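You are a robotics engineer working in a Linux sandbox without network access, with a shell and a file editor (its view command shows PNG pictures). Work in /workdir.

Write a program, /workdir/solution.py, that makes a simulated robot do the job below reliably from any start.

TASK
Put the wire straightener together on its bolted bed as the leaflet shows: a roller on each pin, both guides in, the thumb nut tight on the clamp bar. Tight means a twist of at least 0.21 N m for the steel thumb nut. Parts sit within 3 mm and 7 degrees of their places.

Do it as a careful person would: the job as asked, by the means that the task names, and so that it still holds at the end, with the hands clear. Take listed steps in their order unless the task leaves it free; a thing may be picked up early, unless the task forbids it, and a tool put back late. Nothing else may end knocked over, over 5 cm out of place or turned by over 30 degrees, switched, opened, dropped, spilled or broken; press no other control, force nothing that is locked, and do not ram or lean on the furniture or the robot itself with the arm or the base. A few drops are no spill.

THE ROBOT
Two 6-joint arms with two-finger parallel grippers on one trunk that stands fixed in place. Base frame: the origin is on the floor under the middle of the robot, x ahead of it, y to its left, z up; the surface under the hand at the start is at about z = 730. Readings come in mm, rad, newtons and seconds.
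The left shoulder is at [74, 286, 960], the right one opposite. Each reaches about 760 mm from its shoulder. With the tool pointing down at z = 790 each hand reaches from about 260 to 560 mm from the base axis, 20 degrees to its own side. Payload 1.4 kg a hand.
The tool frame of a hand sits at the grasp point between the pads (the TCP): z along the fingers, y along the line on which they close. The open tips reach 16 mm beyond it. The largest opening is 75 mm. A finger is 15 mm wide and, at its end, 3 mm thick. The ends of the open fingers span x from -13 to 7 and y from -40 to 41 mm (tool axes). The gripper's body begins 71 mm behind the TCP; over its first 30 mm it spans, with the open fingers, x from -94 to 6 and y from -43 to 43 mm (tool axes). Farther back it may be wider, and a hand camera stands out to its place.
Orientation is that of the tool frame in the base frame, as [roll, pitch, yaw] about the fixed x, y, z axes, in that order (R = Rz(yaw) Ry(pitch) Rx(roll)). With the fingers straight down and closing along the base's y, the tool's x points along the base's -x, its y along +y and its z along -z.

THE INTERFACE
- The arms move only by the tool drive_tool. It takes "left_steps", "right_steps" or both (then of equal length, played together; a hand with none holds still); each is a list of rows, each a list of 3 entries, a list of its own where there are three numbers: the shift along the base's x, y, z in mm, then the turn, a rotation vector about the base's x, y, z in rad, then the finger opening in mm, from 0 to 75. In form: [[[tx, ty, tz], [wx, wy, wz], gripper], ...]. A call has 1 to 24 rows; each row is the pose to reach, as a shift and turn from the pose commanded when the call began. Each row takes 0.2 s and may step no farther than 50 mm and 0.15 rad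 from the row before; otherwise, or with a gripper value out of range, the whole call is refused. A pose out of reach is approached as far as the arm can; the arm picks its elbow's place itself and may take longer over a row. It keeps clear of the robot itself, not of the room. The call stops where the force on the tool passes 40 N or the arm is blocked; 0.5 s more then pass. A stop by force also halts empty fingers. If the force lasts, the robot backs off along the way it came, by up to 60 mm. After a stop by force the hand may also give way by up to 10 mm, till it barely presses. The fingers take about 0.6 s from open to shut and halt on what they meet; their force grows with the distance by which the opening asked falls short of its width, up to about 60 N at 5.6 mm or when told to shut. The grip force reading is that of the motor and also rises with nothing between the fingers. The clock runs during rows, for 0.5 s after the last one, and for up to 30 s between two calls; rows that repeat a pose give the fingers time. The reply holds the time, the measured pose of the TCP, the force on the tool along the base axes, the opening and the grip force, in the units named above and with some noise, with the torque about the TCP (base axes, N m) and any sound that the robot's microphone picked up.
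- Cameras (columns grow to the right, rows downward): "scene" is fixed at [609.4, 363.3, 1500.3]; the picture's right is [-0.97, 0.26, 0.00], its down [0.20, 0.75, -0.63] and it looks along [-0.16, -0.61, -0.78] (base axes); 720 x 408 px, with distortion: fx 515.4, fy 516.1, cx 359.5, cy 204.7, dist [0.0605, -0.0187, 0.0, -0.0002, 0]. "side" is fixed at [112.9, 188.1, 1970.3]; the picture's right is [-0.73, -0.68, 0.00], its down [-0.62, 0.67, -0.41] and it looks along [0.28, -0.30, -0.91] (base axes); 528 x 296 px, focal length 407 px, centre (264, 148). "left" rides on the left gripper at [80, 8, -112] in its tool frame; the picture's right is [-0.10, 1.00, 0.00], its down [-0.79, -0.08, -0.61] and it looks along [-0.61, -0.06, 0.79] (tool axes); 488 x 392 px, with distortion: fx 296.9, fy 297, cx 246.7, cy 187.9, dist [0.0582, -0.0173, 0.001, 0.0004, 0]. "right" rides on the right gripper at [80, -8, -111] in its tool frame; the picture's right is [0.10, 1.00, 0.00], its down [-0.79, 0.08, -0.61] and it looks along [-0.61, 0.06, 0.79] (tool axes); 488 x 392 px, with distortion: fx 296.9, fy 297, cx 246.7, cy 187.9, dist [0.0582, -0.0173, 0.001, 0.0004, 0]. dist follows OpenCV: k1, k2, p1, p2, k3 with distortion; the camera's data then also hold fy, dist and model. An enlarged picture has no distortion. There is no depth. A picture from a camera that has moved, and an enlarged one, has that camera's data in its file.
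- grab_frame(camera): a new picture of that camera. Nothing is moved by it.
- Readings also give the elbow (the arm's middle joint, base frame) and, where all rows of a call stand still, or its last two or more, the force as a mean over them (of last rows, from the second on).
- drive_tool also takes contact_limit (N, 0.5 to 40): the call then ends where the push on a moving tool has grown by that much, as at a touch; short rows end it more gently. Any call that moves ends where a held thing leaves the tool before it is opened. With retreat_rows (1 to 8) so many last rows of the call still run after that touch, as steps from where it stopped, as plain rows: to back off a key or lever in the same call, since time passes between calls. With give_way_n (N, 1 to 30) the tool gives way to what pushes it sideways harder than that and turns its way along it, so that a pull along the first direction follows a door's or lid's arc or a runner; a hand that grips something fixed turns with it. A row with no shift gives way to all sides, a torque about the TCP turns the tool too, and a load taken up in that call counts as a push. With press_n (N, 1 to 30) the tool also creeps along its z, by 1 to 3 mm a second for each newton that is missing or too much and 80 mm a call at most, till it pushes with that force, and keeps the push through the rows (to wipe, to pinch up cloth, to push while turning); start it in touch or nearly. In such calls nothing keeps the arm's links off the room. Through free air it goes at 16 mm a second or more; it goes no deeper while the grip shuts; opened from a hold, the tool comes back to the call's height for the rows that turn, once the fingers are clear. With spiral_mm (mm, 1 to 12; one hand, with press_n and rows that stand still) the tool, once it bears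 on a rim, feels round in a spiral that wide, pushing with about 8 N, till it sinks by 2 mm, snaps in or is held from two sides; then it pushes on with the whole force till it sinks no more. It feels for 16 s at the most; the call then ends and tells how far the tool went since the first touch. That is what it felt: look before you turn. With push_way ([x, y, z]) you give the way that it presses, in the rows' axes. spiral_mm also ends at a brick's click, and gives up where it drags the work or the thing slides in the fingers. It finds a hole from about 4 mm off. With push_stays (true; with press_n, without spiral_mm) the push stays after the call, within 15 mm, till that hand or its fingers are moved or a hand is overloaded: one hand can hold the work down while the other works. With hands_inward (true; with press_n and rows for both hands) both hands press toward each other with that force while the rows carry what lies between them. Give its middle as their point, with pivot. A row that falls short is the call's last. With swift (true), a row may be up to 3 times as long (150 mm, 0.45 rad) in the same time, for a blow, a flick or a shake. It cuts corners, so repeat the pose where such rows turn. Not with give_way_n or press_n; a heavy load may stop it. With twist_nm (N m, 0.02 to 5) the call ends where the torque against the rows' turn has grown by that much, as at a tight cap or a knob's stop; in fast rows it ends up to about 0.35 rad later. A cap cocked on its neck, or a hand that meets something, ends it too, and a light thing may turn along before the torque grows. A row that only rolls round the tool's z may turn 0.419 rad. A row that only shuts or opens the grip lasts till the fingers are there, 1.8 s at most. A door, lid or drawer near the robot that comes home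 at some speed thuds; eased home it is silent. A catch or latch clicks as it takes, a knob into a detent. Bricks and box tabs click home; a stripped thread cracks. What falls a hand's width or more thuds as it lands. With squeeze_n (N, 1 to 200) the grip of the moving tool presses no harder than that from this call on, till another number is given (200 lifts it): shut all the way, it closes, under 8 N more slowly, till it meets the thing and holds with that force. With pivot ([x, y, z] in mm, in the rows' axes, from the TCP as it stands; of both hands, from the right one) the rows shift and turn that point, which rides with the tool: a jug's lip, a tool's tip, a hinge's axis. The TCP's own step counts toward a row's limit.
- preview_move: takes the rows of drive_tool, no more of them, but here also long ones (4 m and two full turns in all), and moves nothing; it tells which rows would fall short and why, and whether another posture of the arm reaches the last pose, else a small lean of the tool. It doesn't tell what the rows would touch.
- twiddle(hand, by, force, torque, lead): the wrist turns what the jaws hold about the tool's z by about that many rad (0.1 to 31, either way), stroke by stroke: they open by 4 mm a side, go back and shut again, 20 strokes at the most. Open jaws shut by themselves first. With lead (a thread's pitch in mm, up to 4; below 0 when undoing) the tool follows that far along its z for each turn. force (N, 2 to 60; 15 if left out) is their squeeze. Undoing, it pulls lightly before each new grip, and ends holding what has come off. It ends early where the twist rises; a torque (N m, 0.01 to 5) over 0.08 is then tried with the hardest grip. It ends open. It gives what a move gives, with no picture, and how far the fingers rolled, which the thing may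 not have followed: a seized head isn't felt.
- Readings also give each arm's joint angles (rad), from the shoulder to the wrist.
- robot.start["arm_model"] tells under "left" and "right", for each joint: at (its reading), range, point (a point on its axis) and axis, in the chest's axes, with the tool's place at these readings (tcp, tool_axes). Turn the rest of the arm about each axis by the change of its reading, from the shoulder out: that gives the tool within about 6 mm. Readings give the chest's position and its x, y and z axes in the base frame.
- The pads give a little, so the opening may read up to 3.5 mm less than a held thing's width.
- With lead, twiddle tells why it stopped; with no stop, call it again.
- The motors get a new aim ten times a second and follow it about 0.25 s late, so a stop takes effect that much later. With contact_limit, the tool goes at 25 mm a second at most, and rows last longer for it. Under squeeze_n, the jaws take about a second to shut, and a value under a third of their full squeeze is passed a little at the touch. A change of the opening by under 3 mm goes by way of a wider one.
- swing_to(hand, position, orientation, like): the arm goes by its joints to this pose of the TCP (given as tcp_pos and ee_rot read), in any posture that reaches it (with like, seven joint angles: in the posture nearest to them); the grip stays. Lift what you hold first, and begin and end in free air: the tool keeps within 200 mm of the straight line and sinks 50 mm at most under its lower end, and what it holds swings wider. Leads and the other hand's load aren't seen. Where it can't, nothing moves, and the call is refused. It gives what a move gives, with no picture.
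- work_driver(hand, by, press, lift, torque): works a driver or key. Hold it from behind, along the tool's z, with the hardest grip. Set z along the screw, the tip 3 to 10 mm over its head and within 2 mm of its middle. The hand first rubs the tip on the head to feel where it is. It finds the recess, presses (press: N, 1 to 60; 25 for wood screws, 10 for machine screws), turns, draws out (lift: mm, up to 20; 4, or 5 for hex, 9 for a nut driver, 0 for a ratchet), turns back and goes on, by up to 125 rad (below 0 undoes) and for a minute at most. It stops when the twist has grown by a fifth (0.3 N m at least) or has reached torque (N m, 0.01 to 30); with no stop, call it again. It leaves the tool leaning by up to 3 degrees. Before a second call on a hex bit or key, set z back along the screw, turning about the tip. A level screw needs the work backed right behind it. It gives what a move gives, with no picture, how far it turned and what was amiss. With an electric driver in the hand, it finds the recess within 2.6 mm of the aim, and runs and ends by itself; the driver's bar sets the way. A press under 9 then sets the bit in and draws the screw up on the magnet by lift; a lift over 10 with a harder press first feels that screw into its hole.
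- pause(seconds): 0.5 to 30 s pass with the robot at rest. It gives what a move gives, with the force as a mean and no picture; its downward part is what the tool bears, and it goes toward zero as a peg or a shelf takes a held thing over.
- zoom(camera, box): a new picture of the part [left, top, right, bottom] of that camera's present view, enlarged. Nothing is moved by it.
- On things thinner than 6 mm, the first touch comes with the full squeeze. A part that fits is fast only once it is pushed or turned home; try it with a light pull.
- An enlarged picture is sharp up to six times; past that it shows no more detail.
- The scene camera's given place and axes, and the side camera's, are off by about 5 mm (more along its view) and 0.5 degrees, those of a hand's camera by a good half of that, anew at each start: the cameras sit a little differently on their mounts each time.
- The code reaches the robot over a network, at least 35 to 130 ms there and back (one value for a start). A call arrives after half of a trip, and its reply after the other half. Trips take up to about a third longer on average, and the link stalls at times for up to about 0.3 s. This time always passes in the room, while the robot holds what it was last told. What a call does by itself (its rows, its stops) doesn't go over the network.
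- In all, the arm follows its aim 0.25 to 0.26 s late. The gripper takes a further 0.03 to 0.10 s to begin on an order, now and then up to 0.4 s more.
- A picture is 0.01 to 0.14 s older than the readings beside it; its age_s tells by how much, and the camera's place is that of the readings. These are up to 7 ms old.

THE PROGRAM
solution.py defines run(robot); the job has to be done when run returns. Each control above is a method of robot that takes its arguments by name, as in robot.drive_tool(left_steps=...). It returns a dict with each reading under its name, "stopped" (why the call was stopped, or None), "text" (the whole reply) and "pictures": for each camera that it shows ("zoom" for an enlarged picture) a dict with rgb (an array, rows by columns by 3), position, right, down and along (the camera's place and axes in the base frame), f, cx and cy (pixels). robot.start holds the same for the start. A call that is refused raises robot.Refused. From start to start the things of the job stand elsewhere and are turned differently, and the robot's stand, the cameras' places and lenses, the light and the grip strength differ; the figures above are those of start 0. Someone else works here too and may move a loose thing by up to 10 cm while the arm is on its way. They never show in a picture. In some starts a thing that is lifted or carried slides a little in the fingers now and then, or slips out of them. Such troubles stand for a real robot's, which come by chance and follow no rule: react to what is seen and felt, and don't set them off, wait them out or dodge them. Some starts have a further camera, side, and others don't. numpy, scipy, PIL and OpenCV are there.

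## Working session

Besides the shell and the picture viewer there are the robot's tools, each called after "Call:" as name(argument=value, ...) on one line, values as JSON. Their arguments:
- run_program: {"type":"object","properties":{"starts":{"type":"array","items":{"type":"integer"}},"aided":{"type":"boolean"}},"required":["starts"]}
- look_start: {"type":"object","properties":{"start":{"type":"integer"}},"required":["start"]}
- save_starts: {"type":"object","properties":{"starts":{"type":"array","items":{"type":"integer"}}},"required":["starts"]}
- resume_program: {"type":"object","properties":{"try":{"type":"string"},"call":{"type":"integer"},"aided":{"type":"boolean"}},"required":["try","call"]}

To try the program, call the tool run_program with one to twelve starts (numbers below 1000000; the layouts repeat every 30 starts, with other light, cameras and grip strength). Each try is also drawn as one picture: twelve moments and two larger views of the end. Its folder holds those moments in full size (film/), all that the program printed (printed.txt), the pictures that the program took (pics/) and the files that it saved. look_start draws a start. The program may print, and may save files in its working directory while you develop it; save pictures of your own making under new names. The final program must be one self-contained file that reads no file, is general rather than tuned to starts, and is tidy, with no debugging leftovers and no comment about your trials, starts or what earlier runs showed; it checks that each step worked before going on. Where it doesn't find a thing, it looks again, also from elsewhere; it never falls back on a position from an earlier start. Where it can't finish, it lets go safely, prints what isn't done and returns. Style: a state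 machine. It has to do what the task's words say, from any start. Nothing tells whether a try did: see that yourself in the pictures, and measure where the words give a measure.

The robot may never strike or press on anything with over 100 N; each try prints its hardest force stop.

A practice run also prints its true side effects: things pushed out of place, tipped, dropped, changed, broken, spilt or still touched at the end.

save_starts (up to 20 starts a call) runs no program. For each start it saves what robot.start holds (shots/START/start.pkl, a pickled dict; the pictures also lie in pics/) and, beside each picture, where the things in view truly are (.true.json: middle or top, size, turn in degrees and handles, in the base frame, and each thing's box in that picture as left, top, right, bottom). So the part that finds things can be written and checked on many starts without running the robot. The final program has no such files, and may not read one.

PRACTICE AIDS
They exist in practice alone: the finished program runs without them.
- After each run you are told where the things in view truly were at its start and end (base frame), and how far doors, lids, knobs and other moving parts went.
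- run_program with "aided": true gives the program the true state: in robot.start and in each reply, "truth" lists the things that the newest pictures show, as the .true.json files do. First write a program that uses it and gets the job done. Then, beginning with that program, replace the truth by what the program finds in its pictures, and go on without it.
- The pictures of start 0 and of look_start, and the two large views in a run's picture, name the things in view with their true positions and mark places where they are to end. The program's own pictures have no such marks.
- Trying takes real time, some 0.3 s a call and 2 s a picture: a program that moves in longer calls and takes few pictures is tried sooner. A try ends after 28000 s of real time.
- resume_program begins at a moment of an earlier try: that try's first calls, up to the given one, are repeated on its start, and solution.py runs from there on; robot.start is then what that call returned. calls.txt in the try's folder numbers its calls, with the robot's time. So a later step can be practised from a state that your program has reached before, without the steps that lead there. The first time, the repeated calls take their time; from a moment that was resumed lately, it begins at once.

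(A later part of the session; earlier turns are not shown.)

```bash
cd /workdir; cat src/p3_*.py
```

```text
# ---------------------------------------------------------------------------- pictures

class View:
    """A picture with its camera's pose, and the solids that may stand in its way."""

    def __init__(self, picture):
        self.rgb = picture["rgb"]
        self.size = np.array(self.rgb.shape[1::-1])
        self.focal = np.array([picture["f"], picture.get("fy", picture["f"])])
        self.centre = np.array([picture["cx"], picture["cy"]])
        self.lens = picture.get("dist", (0, 0))[:2]
        axes = np.transpose([picture[name] for name in ("right", "down", "along")])
        self.read_pose = pose_of(Rotation.from_matrix(axes).as_matrix(), picture["position"])
        self.pose = self.read_pose
        self.screens = []
        self.table = np.ones(3)
        self.soft = softened(self.rgb)

    def excerpt(self, point, radius, scale):
        """The part of the picture round a point, at no more than so many pixels to the mm."""
        part = copy.copy(self)
        factor = min(1, scale / self.scale(point))
        half = int(radius * self.scale(point) * factor) + 4
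        corner = self.project(point) * factor - half
        smooth = cv2.GaussianBlur(self.rgb, (0, 0), max(0.1, 0.45 / factor - 0.3))
        part.rgb = cv2.warpAffine(smooth, np.c_[np.eye(2) * factor, -corner], (2 * half, 2 * half),
                                  borderMode=cv2.BORDER_REPLICATE)
        part.size, part.soft = np.array([2 * half, 2 * half]), softened(part.rgb)
        part.focal, part.centre = self.focal * factor, self.centre * factor - corner
        return part

    def seen_from(self, frame):
        """The same view, with its places given in another frame."""
        other = copy.copy(self)
        other.pose = inv(frame) @ self.pose
        other.screens = [solid.moved(inv(frame)) for solid in self.screens]
        return other

    @property
    def eye(self):
        return self.pose[:3, 3]

    def bulge(self, flat):
        square = np.minimum((flat ** 2).sum(-1, keepdims=True), 2)
        return 1 + square * (self.lens[0] + square * self.lens[1])

    def project(self, points):
        local = apply(inv(self.pose), points)
        flat = local[..., :2] / np.maximum(local[..., 2:], 1)
        return self.centre + self.focal * flat * self.bulge(flat)

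    def ground(self, pixels, height=0):
        """Where the rays of these pixels come down to a height."""
        bent = (np.asarray(pixels) - self.centre) / self.focal
        flat = bent / self.bulge(bent / self.bulge(bent))
        rays = flat @ self.pose[:3, :2].T + self.pose[:3, 2]
        return self.eye + rays * (height - self.eye[2]) / np.minimum(rays[..., 2:], -1e-3)

    def inside(self, pixels, rim=3):
        return ((pixels > rim) & (pixels < self.size - 1 - rim)).all(-1)

    def scale(self, point):
        """Pixels to the millimetre at a point."""
        return self.focal[0] / max(10, (point - self.eye) @ self.pose[:3, 2])

    def box_round(self, points, most=6):
        """The box for an enlarged picture that shows all of these points."""
        pixels = self.project(points)
        low, high = pixels.min(0), pixels.max(0)
        half = self.size / 2 * np.clip(((high - low) / self.size).max(), 1 / most, 1)
        middle = np.clip((low + high) / 2, half, self.size - half)
        return [int(round(value)) for value in (*(middle - half), *(middle + half))]

    def outline(self, shape, pose, most=500):
        """A shape's visible edge points, their pixels and normals, and the share that shows."""
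        rows = shape.edges(apply(inv(pose), self.eye))
        rows = rows[::max(1, len(rows) // most)]
        points = apply(pose, rows[:, :3])
        pixels = self.project(points)
        ways = self.project(points + 0.1 * rows[:, 3:] @ pose[:3, :3].T) - pixels
        normals = np.c_[-ways[:, 1], ways[:, 0]] / (norm(ways, axis=1, keepdims=True) + 1e-9)
        seen = self.inside(pixels)
        seen[seen] = ~hidden(self.eye, points[seen], self.screens)
        return points[seen], pixels[seen], normals[seen], seen.mean()

    def edges_near(self, pixels, normals, reach):
        """Offsets along each normal at which the picture changes most, and how clearly."""
        offsets = np.arange(-reach - 1, reach + 1.01, 0.5)
        across = pixels[:, None] + offsets[:, None] * normals[:, None]
        along = np.c_[-normals[:, 1], normals[:, 0]][:, None]
        lines = [sample(self.soft, across + step * along, cv2.INTER_CUBIC) for step in (-1.5, 0, 1.5)]
        profile = sum(lines) / 3
        change = norm(profile[:, 2:] - profile[:, :-2], axis=2) / np.sqrt(3)
        askew = norm(lines[2] - lines[0], axis=2)[:, 2:-2] / np.sqrt(3) / 3
        before, here, after = change[:, :-2], change[:, 1:-1], change[:, 2:]
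        fine = np.clip((before - after) / np.minimum(before - 2 * here + after, -1e-9), -1, 1)
        peak = np.where((here >= before) & (here > after), here, 0) ** 2
        clarity = peak / (peak + 0.012 ** 2) / (1 + (askew / (0.35 * here + 1e-6)) ** 4)
        return offsets[2:-2] + fine / 4, clarity

    def edge_maps(self, blur):
        """For eight directions, how much more the picture changes that way than the others."""
        dx, dy = (cv2.Sobel(self.soft, -1, *order) for order in ((1, 0), (0, 1)))
        maps = np.array([np.minimum(norm(dx * np.cos(a) + dy * np.sin(a), axis=2), 0.35)
                         for a in np.arange(8) * np.pi / 8], "f4")
        return np.array([cv2.GaussianBlur(m, (0, 0), blur) for m in maps - maps.mean(0)])


def softened(rgb):
    return cv2.GaussianBlur(np.sqrt(rgb.astype("f4") / 255), (0, 0), 0.8)


def sample(image, pixels, how=cv2.INTER_LINEAR):
    pixels = np.asarray(pixels, "f4")
    return cv2.remap(image, pixels[..., 0], pixels[..., 1], how, borderMode=cv2.BORDER_REPLICATE)


@dataclass
class Fit:
    pose: np.ndarray
    support: float = 0.0        # the share of the visible edges that the picture bears out
    shown: float = 0.0          # the share of the edges that are in sight
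    doubt: np.ndarray = field(default_factory=lambda: np.full(6, np.inf))


def fit(view, shape, guess, doubt, widths=(3, 2, 1.4, 1, 0.7), start=None, pivot=None):
    """Draws a shape's edges onto those of the picture. The pose is held to the guess as firmly
    as the doubt (about the pivot) asks, and the search narrows through the widths (pixels)."""
    pose = guess if start is None else start
    anchor = guess[:3, 3] if pivot is None else pivot
    result = Fit(pose)
    for width in widths:
        points, pixels, normals, shown = view.outline(shape, pose)
        if len(points) < 12:
            return Fit(pose)
        offsets, clarity = view.edges_near(pixels, normals, np.ceil(3 * width))
        pivot = apply(pose @ inv(guess), anchor)
        local = apply(inv(view.pose), points)
        pull = np.c_[normals, -(normals * local[:, :2]).sum(1) / local[:, 2]]
        pull = (pull * view.focal[0] / local[:, 2:]) @ view.pose[:3, :3].T
        slopes = np.c_[pull, np.cross(points - pivot, pull)]
        strayed, step = twist_of(pose @ inv(guess), anchor), np.zeros(6)
        for _ in range(4):
            misses = (slopes @ step)[:, None] - offsets
            shares = clarity * np.exp(-0.5 * (misses / width) ** 2)
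            total = shares.sum(1)
            trust = total / (total + 0.15)
            weights = trust * min(1, 80 / len(points)) / max(0.7, width / 2) ** 2
            miss = (shares * misses).sum(1) / (total + 1e-9)
            stiffness = slopes.T @ (slopes * weights[:, None]) + np.diag(doubt ** -2.0)
            step -= np.linalg.solve(stiffness,
                                    slopes.T @ (weights * miss) + (strayed + step) / doubt ** 2)
        pose = motion(step, pivot) @ pose
        result = Fit(pose, trust.mean(), shown, np.sqrt(np.diag(inv(stiffness))))
    return result


def slide_scores(view, maps, shape, pose, reach):
    """How well a shape's edges match when the picture of it slides by up to reach pixels."""
    _, pixels, normals, _ = view.outline(shape, pose, 200)
    sectors = np.round(np.arctan2(normals[:, 1], normals[:, 0]) / np.pi * 8).astype(int) % 8
    scores = np.zeros((2 * reach + 1, 2 * reach + 1), "f4")
    for (u, v), sector in zip(pixels.round().astype(int), sectors):
        scores += maps[sector, v:v + 2 * reach + 1, u:u + 2 * reach + 1]
    return scores / max(20, len(pixels))


def best_slides(view, maps, shape, poses, reach, count):
    """The best few distinct matches, as (score, pose, slide in pixels), among sliding poses."""
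    maps = np.pad(maps, ((0, 0), (reach, reach), (reach, reach)))
    found = []
    for pose in poses:
        scores = slide_scores(view, maps, shape, pose, reach)
        rows, columns = np.nonzero(scores == maximum_filter(scores, 9))
        for i in np.argsort(-scores[rows, columns])[:count]:
            found.append((scores[rows[i], columns[i]], pose, np.array([columns[i], rows[i]]) - reach))
    kept = []
    for score, pose, slide in sorted(found, key=lambda match: -match[0]):
        if len(kept) < count and not any(
                norm(slide - near) < 4 and norm(between(pose, like)[3:]) < 14 * DEG
                for _, like, near in kept):
            kept.append((score, pose, slide))
    return kept


def find_camera(view, doubt, wide=False):
    """Corrects the view's pose by the edges of the bed, if they bear it out; gives the fit."""
    starts = [np.eye(4)]
    if wide:
        sight = -view.eye
        poses = [motion(np.r_[sight * farther, sight / norm(sight) * roll * DEG])
                 for roll in range(-6, 7, 2) for farther in (-0.04, 0, 0.04)]
        for _, pose, slide in best_slides(view, view.edge_maps(2), BED, poses, 55, 2):
            starts.append(shift(view.pose[:3, :2] @ slide / view.scale(np.zeros(3))) @ pose)
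    blur = max(3.0, view.scale(np.zeros(3)) * min(doubt[0], 1.2))
    widths = [*np.geomspace(blur, 2, 3), 1.4, 1, 0.7]
    best = max((fit(view, BED, np.eye(4), doubt, widths, start, view.eye) for start in starts),
               key=lambda found: found.support)
    if best.support > 0.5:
        view.pose = inv(best.pose) @ view.pose
    return best
```

```bash
cd /workdir; cat src/p4_*.py
```

```text
# ---------------------------------------------------------------------------- finding things

def grid(xs, ys, step, height=0):
    """Points of a level grid, with x along the first index."""
    x, y = np.meshgrid(np.arange(*xs, step), np.arange(*ys, step), indexing="ij")
    return np.stack([x, y, np.full(x.shape, height)], -1).astype(float)


def ramp(values, low, high):
    return np.clip((values - low) / (high - low), 0, 1)


def likeness(colour, rgb, table):
    """How much, from 0 to 1, pixels look like a colour, taking the table for a middle grey."""
    red, green, blue = np.moveaxis(np.log((rgb + 6.0) / (table + 6.0)), -1, 0)
    light, warmth = (red + green + blue) / 3, red - blue
    tint = np.hypot(red - green, green - blue)
    if colour == "table":
        return ramp(tint, 0.16, 0.08) * ramp(light, -0.85, -0.65)
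    if colour == "green":
        return ramp(green - (red + blue) / 2, 0.08, 0.16) * ramp(green - red, 0.05, 0.15)
    if colour == "black":
        return ramp(light, -0.2, -0.7) * ramp(tint, 0.5, 0.3)
    if colour == "grey":
        return ramp(tint, 0.45, 0.25) * ramp(light, -1.1, -0.7)
    if colour == "red":
        return ramp(red - green, 0.25, 0.45) * ramp(red - 2 * green + blue, 0.05, 0.3)
    if colour == "yellow":
        return ramp(warmth, 0.12, 0.3) * ramp(green - blue, 0.08, 0.2)
    return ramp(tint, 0.12, 0.25)


def find_bed(view):
    """The bed's pose in the frame that the view's pose is given in, by its colour and edges."""
    step = 4
    points = grid((100, 900), (-600, 600), step, TABLE_HEIGHT + 14)
    pixels = view.project(points)
    colours, seen = sample(view.rgb, pixels), view.inside(pixels)
    near = seen & (norm(points[..., :2] - (450, 0), axis=-1) < 300)
    green = (likeness("green", colours, np.median(colours[near], 0)) * seen).astype("f4")
    cells, best = grid((-160, 161), (-160, 161), step), (-np.inf,)
    for yaw in np.arange(0, 180, 4) * DEG:
        beyond = (abs(apply(about(Z, -yaw), cells)[..., :2]) - (65, 115)).max(-1)
        match = cv2.filter2D(green, -1, (beyond < 0) - 1.5 * ((beyond > 8) & (beyond < 22)))
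        if match.max() > best[0]:
            best = match.max(), points[np.unravel_index(match.argmax(), match.shape)], yaw
    _, centre, yaw = best
    poses = [shift(centre[:2], TABLE_HEIGHT) @ about(Z, yaw + (half + nudge) * DEG)
             for half in (0, 180) for nudge in (-4, -2, 0, 2, 4)]
    fits = [fit(view, BED, slid(view, pose, slide), spread(10, 6, 0.5, 3), (2, 1.4, 1, 0.7))
            for _, pose, slide in best_slides(view, view.edge_maps(1), BED, poses, 12, 4)]
    return max(fits, key=lambda found: found.support)


def slid(view, pose, slide):
    """The pose, moved over the table so that its picture slides by so many pixels."""
    centre = pose[:3, 3]
    return shift(view.ground(view.project(centre) + slide, centre[2]) - centre) @ pose


def tile_boxes(view, points):
    """Overlapping boxes for enlarged pictures that together show these points in detail."""
    pixels = view.project(points)
    pixels = pixels[view.inside(pixels)]
    size = view.size / np.clip(1.3 / view.scale(np.zeros(3)), 2, 4)
    low, high = pixels.min(0), np.maximum(pixels.max(0) - size, pixels.min(0))
    overlap = 60 * view.scale(np.zeros(3))
    counts = np.ceil((high - low) / (size - overlap)).astype(int) + 1
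    corners = itertools.product(*[np.linspace(*ends) for ends in zip(low, high, counts)])
    corners = [np.minimum(corner, view.size - size) for corner in corners]
    return [[int(value) for value in (*corner, *(corner + size))] for corner in corners
            if (abs(pixels - corner - size / 2) < size / 2 - overlap / 3).all(1).any()]


def table_colour(view, things=()):
    """The colour of the bare table in a picture."""
    pixels = grid((4, view.size[0] - 4), (4, view.size[1] - 4), 12)[..., :2].reshape(-1, 2)
    points = view.ground(pixels)
    bare = (abs(points[:, :2] - (-70, -40)) < (235, 350)).all(1)
    solids = [BED.solids[0], *view.screens, *[s for thing in things for s in thing.solids()]]
    bare[bare] = ~hidden(view.eye, points[bare] + 0.5 * Z, solids)
    colours = sample(cv2.blur(view.rgb, (3, 3)), pixels[None, bare | (bare.sum() < 20)])[0]
    colours = colours.astype(float)
    hues = np.log(colours[:, [0, 2]] + 6) - np.log(colours[:, 1:2] + 6)
    plain = norm(hues, axis=1) < 0.35
    common = np.median(hues[plain | ~plain.any()], 0)
    apart = norm(hues - common, axis=1)
    return np.median(colours[apart <= np.quantile(apart, 0.4)], 0)


def colours_of(view, kind, pose):
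    """Colours that a picture has inside a thing's outline, and just outside it."""
    corners = view.project(np.vstack([solid.corners for solid in kind.shape.placed(pose)]))
    hull = cv2.convexHull(corners.astype("f4"))[:, 0]
    rim = np.vstack([hull + share * (np.roll(hull, 1, 0) - hull) for share in (0, 0.33, 0.67)])
    middle = view.project(pose[:3, 3])
    outward = (rim - middle) / norm(rim - middle, axis=1, keepdims=True)
    for pixels in (np.vstack([middle + part * (rim - middle) for part in (0.4, 0.6, 0.8)]),
                   rim + outward * (2 + 4 * view.scale(pose[:3, 3]))):
        seen = view.inside(pixels) & ~hidden(view.eye, view.ground(pixels, pose[2, 3]), view.screens)
        yield sample(view.rgb, pixels[None])[0, seen] if seen.any() else view.table[None]


def colour_match(view, kind, pose):
    """How well a thing's colour fills its outline, less how much it spills beyond it."""
    within, beyond = (likeness(kind.colour, colours, view.table).mean()
                      for colours in colours_of(view, kind, pose))
    if kind.colour == "grey":
        return within
    return min(1, within * (2 if kind.colour == "black" else 1)) - 0.6 * beyond


def standing(kind, x, y, yaw=0.0):
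    return shift(x, y, kind.height / 2) @ about(Z, yaw)


def rated(view, kind, found):
    """A fit as a thing, scored by its edges and its colour."""
    score = found.support * ramp(colour_match(view, kind, found.pose), -0.2, 0.7)
    return Thing(kind, found.pose, score * ramp(found.shown, 0.2, 0.7))


def locate(view, kind, poses, radius, doubt, tries=4):
    """The best match for a thing within a radius of any of these poses, which share a place."""
    centre, extent = poses[0][:3, 3], norm(kind.size) / 2
    coarse = view.excerpt(centre, extent + radius, min(1.5, 32 / extent))
    reach = int(radius * coarse.scale(centre)) + 2
    blur = max(2, 1.5 * view.scale(centre) / coarse.scale(centre))
    widths = (*np.geomspace(blur, 1.4, 3), 1, 0.7)
    matches = best_slides(coarse, coarse.edge_maps(1.2), kind.shape, poses, reach, tries)
    found = [rated(view, kind, fit(view, kind.shape, slid(coarse, pose, slide), doubt, widths))
             for _, pose, slide in matches]
    return max(found, key=lambda thing: thing.score)


def roller_or_nut(view, thing):
    """Tells the two discs apart, by their bores and by how dark their sides are."""
    roller, nut = (fit(view, kind.shape, thing.pose, spread(5, 1, 0.2, 5)) for kind in (ROLLER, NUT))
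    within, _ = colours_of(view, ROLLER, roller.pose)
    light = np.quantile(np.log((within + 6.0) / (view.table + 6.0)).mean(1), 0.15)
    if (roller.support - nut.support + 0.06) / 0.04 - (light + 1.05) / 0.3 > 0:
        return rated(view, ROLLER, roller)
    return rated(view, NUT, nut)


def any_yaw(kind, x, y):
    yaws = np.arange(0, 360 / kind.turns, 6) * DEG if kind.turns else [0]
    return [standing(kind, x, y, yaw) for yaw in yaws]


def likely_places(view, kind, free, count):
    """Places where a picture has a patch of about this kind's size and colour."""
    step = 2
    points = grid(*WORK_AREA, step, kind.height * 0.6)
    pixels = view.project(points)
    seen = view.inside(pixels)
    image = likeness(kind.colour, view.rgb, view.table)
    if kind.colour == "grey":
        slope = np.hypot(*[cv2.Sobel(view.soft.mean(2), -1, *way) for way in ((1, 0), (0, 1))])
        image = image * ramp(slope, 0.04, 0.2)
    patch = sample(image.astype("f4"), pixels) * seen
    width = np.sqrt(kind.size[0] * kind.size[1]) / 2.5 / step
    patch = cv2.GaussianBlur(patch, (0, 0), width) - cv2.GaussianBlur(patch, (0, 0), 2.2 * width)
    peaks = (patch == maximum_filter(patch, int(3 * width))) & (patch > 0.04) & seen
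    places = points[peaks][np.argsort(-patch[peaks])]
    return places[free(places)][:count]


WORK_AREA = ((-330, 250), (-470, 400))


def off_bed(points):
    return (abs(points[:, :2]) > (62, 112)).any(1)


def detect(view, kinds):
    """All things of these kinds that seem to stand on the table in a picture."""
    found = []
    for kind in kinds:
        for x, y, _ in likely_places(view, kind, off_bed, kind.count + 3):
            radius = 8 + max(kind.size) / 5
            thing = locate(view, kind, any_yaw(kind, x, y), radius, spread(5, 0.7, 0.2, 15))
            found.append(roller_or_nut(view, thing) if kind in (ROLLER, NUT) else thing)
    return found


def overlap(one, other):
    """Whether two things would take up the same piece of table."""
    return any(solid.distance(np.array([*b.at[:2], 3])) < min(b.kind.size[:2]) / 2 - 4
               for a, b in ((one, other), (other, one)) for solid in a.solids())


def sift(found, least):
    """The best of the finds, as many as there are of each kind and none on top of another."""
    kept = []
    for thing in sorted(found, key=lambda t: -t.score):
        enough = sum(other.kind is thing.kind for other in kept) >= thing.kind.count
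        if thing.score > least and not enough and not any(overlap(thing, other) for other in kept):
            kept.append(thing)
    return kept


def table_edges(view):
    """The x of the table's near edge and the y of its right edge, where the wall stands."""
    step = 3
    points = grid((-450, 120), (-600, 200), step)
    pixels = view.project(points)
    bare = (likeness("table", sample(view.rgb, pixels), view.table) - 0.45) * view.inside(pixels)
    xs, ys = points[:, 0, 0], points[0, :, 1]
    near = xs[np.cumsum(bare[::-1, ys > -330].mean(1))[::-1].argmax()]
    right = ys[np.cumsum(bare[xs > -230, ::-1].mean(0))[::-1].argmax()]
    return min(near, -150), min(right, -250)
```

```bash
cd /workdir; cat src/p5_*.py src/p6_*.py
```

```text
# ---------------------------------------------------------------------------- the arms

FLIP = np.diag([-1.0, 1, -1, 1])        # the tool pointing down, its camera toward -x
SHOULDERS = {"left": (60, 300, 960), "right": (60, -300, 960)}
UPPER_ARM, FOREARM, WRIST, FLANGE = 264, (245, 60), 74, (44, 166.3)
LINKS = [(shift(0, 0, 0), Z), (shift(20, 0, 0), Y),
         (shift(0, 0, UPPER_ARM) @ about(Y, -np.pi / 2), Y),
         (shift(FOREARM[0], 0, FOREARM[1]) @ about(Y, -np.pi / 2), Y),
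         (shift(0, 0, -WRIST), X), (shift(0, 0, 0), -Z)]
JOINT_RANGES = np.array([(-2.5, 2.5), (-1.53, 2.05), (0.3, 3.0), (-1.53, 1.53), (-1.53, 1.53),
                         (-2.05, 2.05)])
LONGEST_SPAN = 507                      # from the shoulder to the wrist
YAW_PLAY = 0.13 * DEG                   # the first joint's backlash, which no reading shows
FRICTION = np.array([0.08, 0.2, 0.18, 0.5, 0.38, 0.4]) * DEG   # how far each joint trails its aim


def joint_frames(joints):
    """The frames of the six joints and of the tool, seen from the shoulder."""
    frames = [np.eye(4)]
    for (link, axis), angle in zip(LINKS, np.moveaxis(joints, -1, 0)):
        frames.append(frames[-1] @ link @ about(axis, angle))
    return frames[1:] + [frames[-1] @ shift(-FLANGE[0], 0, -FLANGE[1]) @ FLIP]


def forward(joints):
    return joint_frames(joints)[-1]


def backward(tools):
    """Joint angles for tool poses seen from the shoulder, and the span that each takes."""
    wrist = (tools @ (-FLANGE[0], 0, -FLANGE[1], 1))[..., :3]
    yaw = np.arctan2(wrist[..., 1], wrist[..., 0])
    way = (about(Z, -yaw) @ tools)[..., :3, 2]
    pitch, side = np.arctan2(way[..., 0], -way[..., 2]), np.arcsin(np.clip(way[..., 1], -1, 1))
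    rest = about(X, -side) @ about(Y, pitch) @ about(Z, -yaw) @ tools @ FLIP
    out = np.hypot(wrist[..., 0], wrist[..., 1]) - 20 - WRIST * np.sin(pitch)
    up = wrist[..., 2] + WRIST * np.cos(pitch)
    span, forearm = np.hypot(out, up), np.hypot(*FOREARM)
    bend = np.arccos(np.clip((span ** 2 - UPPER_ARM ** 2 - forearm ** 2) / (2 * UPPER_ARM * forearm),
                             -1, 1))
    rise = np.arctan2(up, out) + np.arctan2(forearm * np.sin(bend), UPPER_ARM + forearm * np.cos(bend))
    elbow = bend + np.arctan2(FOREARM[1], FOREARM[0])
    roll = -np.arctan2(rest[..., 1, 0], rest[..., 0, 0])
    return np.stack([yaw, np.pi / 2 - rise, elbow, np.pi / 2 + rise - elbow - pitch, side, roll],
                    -1), span


def eased(count):
    """Shares of a way for so many rows, starting and ending softly."""
    return (1 - np.cos(np.arange(1, count + 1) / count * np.pi)) / 2


def rows_needed(twist, pace, turn=0.13):
    return max(1, int(np.ceil(1.57 * max(norm(twist[:3]) / pace, norm(twist[3:]) / turn))))


class Arm:
    """One arm: where its hand truly is, and how to get it to a pose in spite of soft joints."""

    def __init__(self, robot, side, base):
        self.robot, self.side = robot, side
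        self.shoulder = base @ shift(SHOULDERS[side])
        self.errors = np.zeros(18)      # joint zeros, the shoulder's place, the hand's place
        self.local = np.eye(4)          # what the last picture of the bed left unexplained
        self.sightings = []
        self.command = self.reading_in(robot.start)
        self.joints = backward(self.command)[0]
        self.slack = 0.0                # where the first joint stands in its backlash
        self.sag = np.zeros(6)          # how far each joint comes to rest short of its aim
        self.sag_doubt = 9.0            # the variance of that, over that of a single stop
        self.opening = 75.0
        self.load = np.empty((0, 3))    # the corners of what it holds, in the tool frame
        self.parked = False
        self.reply = robot.start
        self.lens = View(robot.start["pictures"][side])
        self.read_mount = inv(shift(SHOULDERS[side]) @ self.command) @ self.lens.read_pose
        self.mount = self.read_mount

    # ---- where the hand is

    def reading_in(self, reply):
        rotation = Rotation.from_euler("xyz", reply[self.side + "_ee_rot"]).as_matrix()
        return pose_of(rotation, np.subtract(reply[self.side + "_tcp_pos"], SHOULDERS[self.side]))

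    def note(self, reading):
        joints = backward(reading)[0]
        self.slack = np.clip(self.slack + joints[0] - self.joints[0], -YAW_PLAY, YAW_PLAY)
        self.joints = joints

    @property
    def links(self):
        return self.joints - np.eye(6)[0] * self.slack

    @property
    def gap(self):
        """The measured opening of the fingers."""
        return self.reply[self.side + "_opening"]

    def model(self, links, errors):
        return (self.shoulder @ motion(errors[6:12]) @ forward(links + errors[:6])
                @ motion(errors[12:]))

    def tool_at(self, links):
        return self.local @ self.model(links, self.errors)

    @property
    def tool(self):
        return self.tool_at(self.links)

    def links_for(self, tools):
        origin = self.local @ self.shoulder @ motion(self.errors[6:12])
        joints, span = backward(inv(origin) @ tools @ inv(motion(self.errors[12:])))
        return joints - self.errors[:6], span

    def within_reach(self, tool):
        """The pose, drawn in toward the shoulder as far as it is out of reach."""
        for _ in range(3):
            inward = (self.shoulder[:3, 3] - tool[:3, 3]) * (1, 1, 0)
            tool = shift(inward / norm(inward) * max(0, self.links_for(tool)[1] - LONGEST_SPAN)) @ tool
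        return tool

    def learn_place(self, tool, trust):
        """Takes in that the hand is truly at this pose, and fits the arm's errors anew."""
        near = [s for s in self.sightings if norm(s[0] - self.links) < 6 * DEG]
        self.sightings = [s for s in self.sightings if not any(s is n for n in near[1:])]
        self.sightings.append((self.links, tool, trust))
        links, tools, trusts = (np.array(column) for column in zip(*self.sightings))
        doubt = np.r_[np.full(6, 3.5 * DEG), spread(8, 2, 0.1, 0.6), spread(1, 1, 0.4, 0.4)]

        def misses(errors):
            now = self.model(links, errors)
            turns = Rotation.from_matrix(now[:, :3, :3] @ tools[:, :3, :3].transpose(0, 2, 1))
            off = np.c_[now[:, :3, 3] - tools[:, :3, 3], turns.as_rotvec()] / spread(1, 1, 0.3, 0.3)
            return np.r_[(off * trusts[:, None]).ravel(), errors / doubt]

        self.errors = least_squares(misses, self.errors, x_scale=doubt, loss="soft_l1",
                                    f_scale=2, max_nfev=8).x
        self.local = tool @ inv(self.model(self.links, self.errors))

    # ---- its camera

    def picture(self, points=None, most=3):
        """A picture from the hand's camera; an enlarged one if points to be shown are given."""
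        if points is None:
            view = View(self.robot.grab_frame(camera=self.side)["pictures"][self.side])
        else:
            self.lens.pose = self.tool @ self.mount
            box = self.lens.box_round(points, most)
            view = View(self.robot.zoom(camera=self.side, box=box)["pictures"]["zoom"])
        self.note(inv(shift(SHOULDERS[self.side])) @ view.read_pose @ inv(self.read_mount))
        view.pose = self.tool @ self.mount
        return view

    def find_fingers(self, view):
        """Measures how the camera sits on the hand, by the outline of the open fingers."""
        view = view.seen_from(view.pose @ inv(self.read_mount))
        outline = finger_outline(self.gap)
        _, _, slide = best_slides(view, view.edge_maps(1.5), outline, [np.eye(4)], 22, 1)[0]
        start = shift(view.pose[:3, :2] @ slide / view.scale(np.zeros(3)))
        found = fit(view, outline, np.eye(4), spread(4, 4, 0.3, 0.3), (3, 2, 2, 1.4, 1), start)
        if found.support > 0.6:
            self.mount = inv(found.pose) @ self.read_mount
        return found.support > 0.6

    # ---- moving

    def send(self, aims, **options):
        """Drives through poses as the motors read them. Tells whether it ran to the end."""
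        rows = []
        for aim in aims:
            last = rows[-1] if rows else self.command
            step = between(last, aim)
            count = int(max(norm(step[:3]) / 48, norm(step[3:]) / 0.145)) + 1
            rows += [motion(step * (i + 1) / count, last[:3, 3]) @ last for i in range(count)]
        for first in range(0, len(rows), 24):
            twists = [between(self.command, row) for row in rows[first:first + 24]]
            steps = [[twist[:3].tolist(), twist[3:].tolist(), self.opening] for twist in twists]
            self.reply = self.robot.drive_tool(**{self.side + "_steps": steps}, **options)
            self.note(self.reading_in(self.reply))
            if self.reply["stopped"]:
                self.command = self.reading_in(self.reply)
                return False
            self.command = rows[first:first + 24][-1]
        return True

    def follow(self, tools, rest=2, free=True, **options):
        """Takes the hand through poses, one to a row. Each joint is aimed as far ahead as its
        friction holds it back; in free air its sag is learnt from where it stops."""
        links = np.vstack([self.links, self.links_for(np.array(tools))[0]])
        rows = np.arange(1, len(links))
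        heading = links[np.minimum(rows + 1, rows[-1])] - links[np.maximum(rows - 6, 0)]
        heading = np.clip(heading / (0.08 * DEG), -1, 1)
        aims = links[1:] + self.sag + heading * FRICTION
        aims[:, 0] += heading[:, 0] * YAW_PLAY + (1 - abs(heading[:, 0])) * self.slack
        aims = np.clip(aims, *JOINT_RANGES.T)
        done = self.send(forward(np.vstack([aims] + [aims[-1:]] * rest)), **options)
        if done and free:
            self.sag_doubt += 0.2 + abs(links[-1] - links[0]).max() / (15 * DEG)
            gain = self.sag_doubt / (self.sag_doubt + 1)
            self.sag += gain * np.clip(links[-1] - self.links, -0.03, 0.03)
            self.sag_doubt *= 1 - gain
        return done

    def glide(self, goal, pace=12, rest=2, free=True):
        """Goes straight to a pose, by at most pace mm a row."""
        start = self.tool
        twist = between(start, goal)
        tools = [motion(twist * share, start[:3, 3]) @ start
                 for share in eased(rows_needed(twist, pace))]
        return self.follow([self.within_reach(tool) for tool in tools], rest, free)

    def trace(self, poses, pace=2.5, turn=0.06):
        """Goes slowly from pose to pose, in touch with the work."""
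        tools = []
        for start, end in zip(poses, poses[1:]):
            twist = between(start, end)
            count = int(max(norm(twist[:3]) / pace, norm(twist[3:]) / turn, 1)) + 1
            tools += [motion(twist * (i + 1) / count, start[:3, 3]) @ start for i in range(count)]
        return self.follow(tools, free=False)

    def clear(self, tool, room, extra=0):
        """The pose, moved up and away till the hand and its load are clear of everything."""
        points = apply(tool, np.vstack([hand_points(self.opening), self.load]))
        up = max(0, CARRY_HEIGHT + extra - points[:, 2].min())
        aside = max(0, room.wall_y + 6 + extra - points[:, 1].min())
        ahead = max(0, 6 + extra - room.stand.distance(points + up * Z).min())
        return self.within_reach(shift(room.base[:3, 0] * ahead + (0, aside, up)) @ tool)

    def travel(self, goal, room, extra=0):
        """Swings over everything on the table to the nearest clear pose to a goal."""
        self.local, self.parked = np.eye(4), False
        ends = np.array([self.clear(self.tool, room), self.clear(goal, room, extra)])
        way = np.linspace(*self.links_for(ends)[0], 14)[1:-1]
        bulge = 14 * min(1, norm(between(*ends)[:3]) / 150)
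        way = [self.clear(self.tool_at(links), room, extra + bulge * min(i + 1, 12 - i, 3) / 3)
               for i, links in enumerate(way)]
        path = [self.tool, ends[0], *way, ends[1]]
        twists = [between(*pair) for pair in zip(path, path[1:])]
        rows = np.cumsum([0] + [max(norm(t[:3]) / 42, norm(t[3:]) / 0.135, 1e-6) for t in twists])
        places = np.interp(eased(int(1.57 * rows[-1]) + 2) * rows[-1], rows, np.arange(len(path)))
        legs = np.minimum(places.astype(int), len(twists) - 1)
        return self.follow([motion(twists[leg] * (place - leg), path[leg][:3, 3]) @ path[leg]
                            for leg, place in zip(legs, places)])

    def sparing_yaw(self, goal, point):
        """The goal, leant about a point so that the first joint need not turn by a hair."""
        change = self.links_for(goal)[0][0] - self.links[0]
        if abs(change) > 0.3 * DEG:
            return goal
        wrist = apply(goal, (-FLANGE[0], 0, -FLANGE[1]))
        outward = (wrist - self.shoulder[:3, 3]) * (1, 1, 0)
        return motion(np.r_[0, 0, 0, outward * change / (wrist - point)[2]], point) @ goal

    def settle(self, goal, point, tolerance, pace=12, tries=3):
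        """Goes to a pose and corrects until a point that rides with the hand is in its place."""
        for _ in range(tries):
            aim = self.sparing_yaw(goal, point)
            if not self.glide(aim, pace):
                return False
            if norm(twist_of(self.tool @ inv(aim), point)[:3] * (1, 1, 0.6)) < tolerance:
                break
        return True

    def set_fingers(self, opening, **options):
        self.opening = float(np.clip(opening, 0, 75))
        self.sag_doubt += 1
        return self.send([self.command] * 2, **options)


# ---------------------------------------------------------------------------- planning

CARRY_HEIGHT = 70                       # nothing on the table or the bed stands taller
PINCH = np.array([2, 0, 10.5])          # where the pads take a thing, in the tool frame
FINGERTIP = np.array([(FINGER_FRONT, 0, 16), (-4.4, 0, 16), (-27.6, 0, -12.45)])
FINGER_SKIN = np.minimum(np.vstack([solid.skin(step) for solid, step in zip(FINGER, (5, 9, 14, 22))]),
                         (99, 99, FINGERTIP[0, 2]))
BODY_SKIN = np.vstack([solid.skin(22) for solid in HAND_BODY]
                      + [solid.skin(11) for solid in CAMERA_BODY])
PICK_ROOM, RELEASE_ROOM = 8, 6          # how much wider than a thing the fingers open round it
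TILTS = np.arange(-40, 56, 5) * DEG


def hand_points(opening):
    finger = FINGER_SKIN + (0, opening / 2, 0)
    return np.vstack([finger, finger * (1, -1, 1), BODY_SKIN])


def facing(azimuth, tilt):
    """The hand with its fingers leaning by tilt toward an azimuth, closing level."""
    return about(Z, azimuth) @ about(Y, -np.asarray(tilt)) @ FLIP


@dataclass
class Room:
    """What stands round the table."""
    near_edge: float
    right_edge: float
    base: np.ndarray

    def __post_init__(self):
        self.wall_y = self.right_edge - 8
        wall = cuboid((-900, 900), (self.wall_y - 300, self.wall_y), (-100, 900))
        self.stand = cuboid((-300, 165), (-600, 600), (0, 870)).moved(self.base)
        self.solids = [wall, self.stand]

    def on_table(self, points, rim=0):
        return (points[..., 0] > self.near_edge + rim) & (points[..., 1] > self.right_edge + rim)


def crowding(tools, opening, solids):
    """A cost for how near the hand comes to solids at each pose; infinite where it meets one."""
    points = hand_points(opening)
    margins = 0.3 + 0.045 * np.maximum(0, norm(points[:, ::2] - PINCH[::2], axis=1) - 12)
    placed = np.einsum("nij,pj->npi", tools[:, :3, :3], points) + tools[:, None, :3, 3]
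    over_table = (placed[..., 2] - margins).min(1, where=points[:, 2] < -20, initial=99)
    cost = np.where((over_table < 0) | (placed[..., 2].min(1) < 0), np.inf, np.exp(-over_table / 3))
    for solid in solids:
        low, high = solid.corners.min(0) - 16, solid.corners.max(0) + 16
        if not len(tools) or (tools[:, :3, 3].min(0) - high).max() > 220 \
                or (low - tools[:, :3, 3].max(0)).max() > 220:
            continue
        poses, close = np.nonzero(placed[..., 2] < high[2])
        near = placed[poses, close]
        inside = ((near > low) & (near < high)).all(1)
        clear = np.full(len(tools), 99.0)
        np.minimum.at(clear, poses[inside], solid.distance(near[inside]) - margins[close[inside]])
        cost += np.where(clear < 0, np.inf, 1.5 * np.exp(-np.maximum(clear, 0) / 3))
    return cost


def strain(arm, tools):
    """A cost for how awkward each pose is for an arm; infinite where it is out of reach."""
    links, span = arm.links_for(tools)
    room = np.minimum(links - JOINT_RANGES[:, 0], JOINT_RANGES[:, 1] - links).min(-1)
    tilt = np.arctan2(-tools[..., 2, 0], -tools[..., 2, 2])
    cost = (np.maximum(0, span - 480) / 22) ** 2 + np.exp(-np.maximum(room, 0) / (5 * DEG)) * 2 \
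        + ((tilt - 12 * DEG) / (28 * DEG)) ** 2 + 0.3 * links[..., 5] ** 2 + links[..., 4] ** 2
    return np.where((span > LONGEST_SPAN) | (room < 2.5 * DEG) | (tools[..., 2, 2] > -0.45),
                    np.inf, cost)


def effort(arm, tools, opening, solids, lift=0):
    """The cost of working at each pose, from which the hand has to rise by lift."""
    cost = np.maximum(strain(arm, tools), strain(arm, shift(0, 0, lift) @ tools))
    able = np.isfinite(cost)
    if able.any():
        _, first, same = np.unique(tools[able].round(3) + 0.0, axis=0, return_index=True,
                                   return_inverse=True)
        cost[able] += crowding(tools[able][first], opening, solids)[same.ravel()]
    return cost


def upright(pose):
    return pose[2, 2] > 0.9


def grips(thing):
    """The ways to take a thing as it lies: a width, tool poses, and a cost for each pose."""
    kind, pose = thing.kind, thing.pose
    corners = np.vstack([solid.corners for solid in thing.solids()])
    if kind.turns == 0 and upright(pose):
        ways = [(kind.size[0], np.arange(0, 360, 10) * DEG)]
    else:
        ways = [(width, np.arctan2(axis[1], axis[0]) + np.array([-1, 1]) * np.pi / 2)
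                for width, axis in zip(kind.size, pose[:3, :3].T) if width < 60 and abs(axis[2]) < 0.3]
    for width, azimuths in ways:
        length = np.ptp(corners @ about(Z, azimuths[0])[:3, 0])
        offsets = [0, -8, 8, -16, 16] if length > 34 else [0]
        azimuth, tilt, offset = np.array(list(itertools.product(azimuths, TILTS, offsets))).T
        tools = facing(azimuth, tilt)
        ahead = about(Z, azimuth)[:, :2, 0] * offset[:, None]
        tools[:, :2, 3] = thing.at[:2] + ahead - tools[:, :2, :3] @ PINCH
        tips = max(corners[:, 2].max() - kind.bite, 2)
        tools[:, 2, 3] = tips - (tools[:, 2, :3] @ FINGERTIP.T).min(1)
        yield width, tools, (offset / 16) ** 2


def equivalents(kind, pose):
    """All poses in which a thing looks and works the same as in this one."""
    turns = pose @ about(Z, np.arange(0, 360, 360 / (kind.turns or 36)) * DEG)
    return np.vstack([turns, turns @ about(X, np.pi)]) if kind in (PIN, ROLLER) else turns


@dataclass
class Plan:
    """An arm, how it holds a thing, and the pose to bring the thing to."""
    cost: float = np.inf
    arm: object = None
    width: float = 0
    grip: np.ndarray = None     # the tool's pose in the thing's frame
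    goal: np.ndarray = None
    thing: Thing = None
    seat: object = None


def pick_options(arm, thing, solids):
    """For each width, the grips that an arm can make on a thing, with their costs."""
    for width, tools, cost in grips(thing):
        cost = cost + effort(arm, tools, width + PICK_ROOM, solids, 18 if thing.kind is PIN else 0)
        able = np.isfinite(cost)
        if able.any():
            yield width, inv(thing.pose) @ tools[able], cost[able]


def best_plan(arm, thing, seat, options, solids):
    """The cheapest of these grips for also putting the thing in a seat."""
    best, goals = Plan(), equivalents(thing.kind, seat.at_depth(seat.depth))
    for width, holds, cost in options:
        tools = (goals[:, None] @ holds).reshape(-1, 4, 4)
        placing = effort(arm, tools, width + RELEASE_ROOM, solids, seat.depth + 4)
        total = cost + placing.reshape(len(goals), -1)
        turn, hold = np.unravel_index(total.argmin(), total.shape)
        if total.min() < best.cost:
            best = Plan(total.min(), arm, width, holds[hold], goals[turn], thing, seat)
    return best


def stopovers(arms, thing, seat, solids, room):
    """Free places on the table, best first, from which a part could be taken to its seat."""
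    kind = thing.kind
    spots = grid((-230, 100), (-300, 271), 30).reshape(-1, 3)
    free = np.min([solid.distance(spots + 4 * Z) for solid in solids], 0) - norm(kind.size[:2]) / 2
    able = (free > 10) & room.on_table(spots, 70)
    poses = np.array([standing(kind, x, y, yaw * DEG) for x, y, _ in spots[able]
                      for yaw in range(0, 360, 15)])
    total = np.repeat(3 * np.exp(-free[able] / 20), 24)
    for end in (thing, Thing(kind, seat.at_depth(seat.depth))):
        costs = np.full(len(poses), np.inf)
        for arm in arms:
            for _, holds, cost in pick_options(arm, end, solids):
                for i in np.argsort(cost)[:8]:
                    costs = np.minimum(costs, cost[i] + strain(arm, poses @ holds[i]))
        turns = kind.turns or 24
        total += np.repeat(costs.reshape(-1, turns, 24 // turns).min(1), turns, 0).ravel()
    return [Seat(kind, poses[i], 0, 0) for i in np.argsort(total)[:12] if np.isfinite(total[i])]


@dataclass(eq=False)
class Seat:
    """A part's place on the bed."""
    kind: Kind
    pose: np.ndarray
    rim: float                  # the height at which the part's underside first meets it
    depth: float                # how far the hand takes the part in before it lets go
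    host: object = None         # the seat of the part that this one goes into or onto
    thing: Thing = None         # the part that sits here

    def at_depth(self, depth):
        """The pose of a part that has gone in so far, wherever the host truly sits."""
        mouth = np.r_[self.pose[:2, 3], self.rim]
        if self.host:
            mouth[:2] = apply(self.host.thing.pose @ inv(self.host.pose), mouth)[:2]
        return pose_of(self.pose[:3, :3], mouth + (self.kind.height / 2 - depth) * Z)


def leaflet_seats():
    """The places of all parts, in the leaflet's order; far ones come before near ones."""
    block = Seat(BLOCK, shift(2.85, 0, 18) @ about(Z, -90 * DEG), RAIL_TOP, 8)
    pins = [Seat(PIN, block.pose @ shift(hole, 13), RAIL_TOP, 14, block) for hole in BLOCK_HOLES]
    pins += [Seat(PIN, shift(hole, 31), RAIL_TOP, 14) for hole in RAIL_HOLES]
    return [block,
            Seat(BAR, shift(STUD, 32) @ about(Z, 90 * DEG), STUD_TOP, 24),
            Seat(NUT, shift(STUD, 45.5), STUD_TOP, 2),
            *pins,
            *[Seat(ROLLER, shift(pin.pose[:2, 3], 33), PIN_TOP, 12, pin) for pin in pins],
            *[Seat(GUIDE, shift(place, 28) @ about(Z, 90 * DEG), RAIL_TOP, 14) for place in SOCKETS]]
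```

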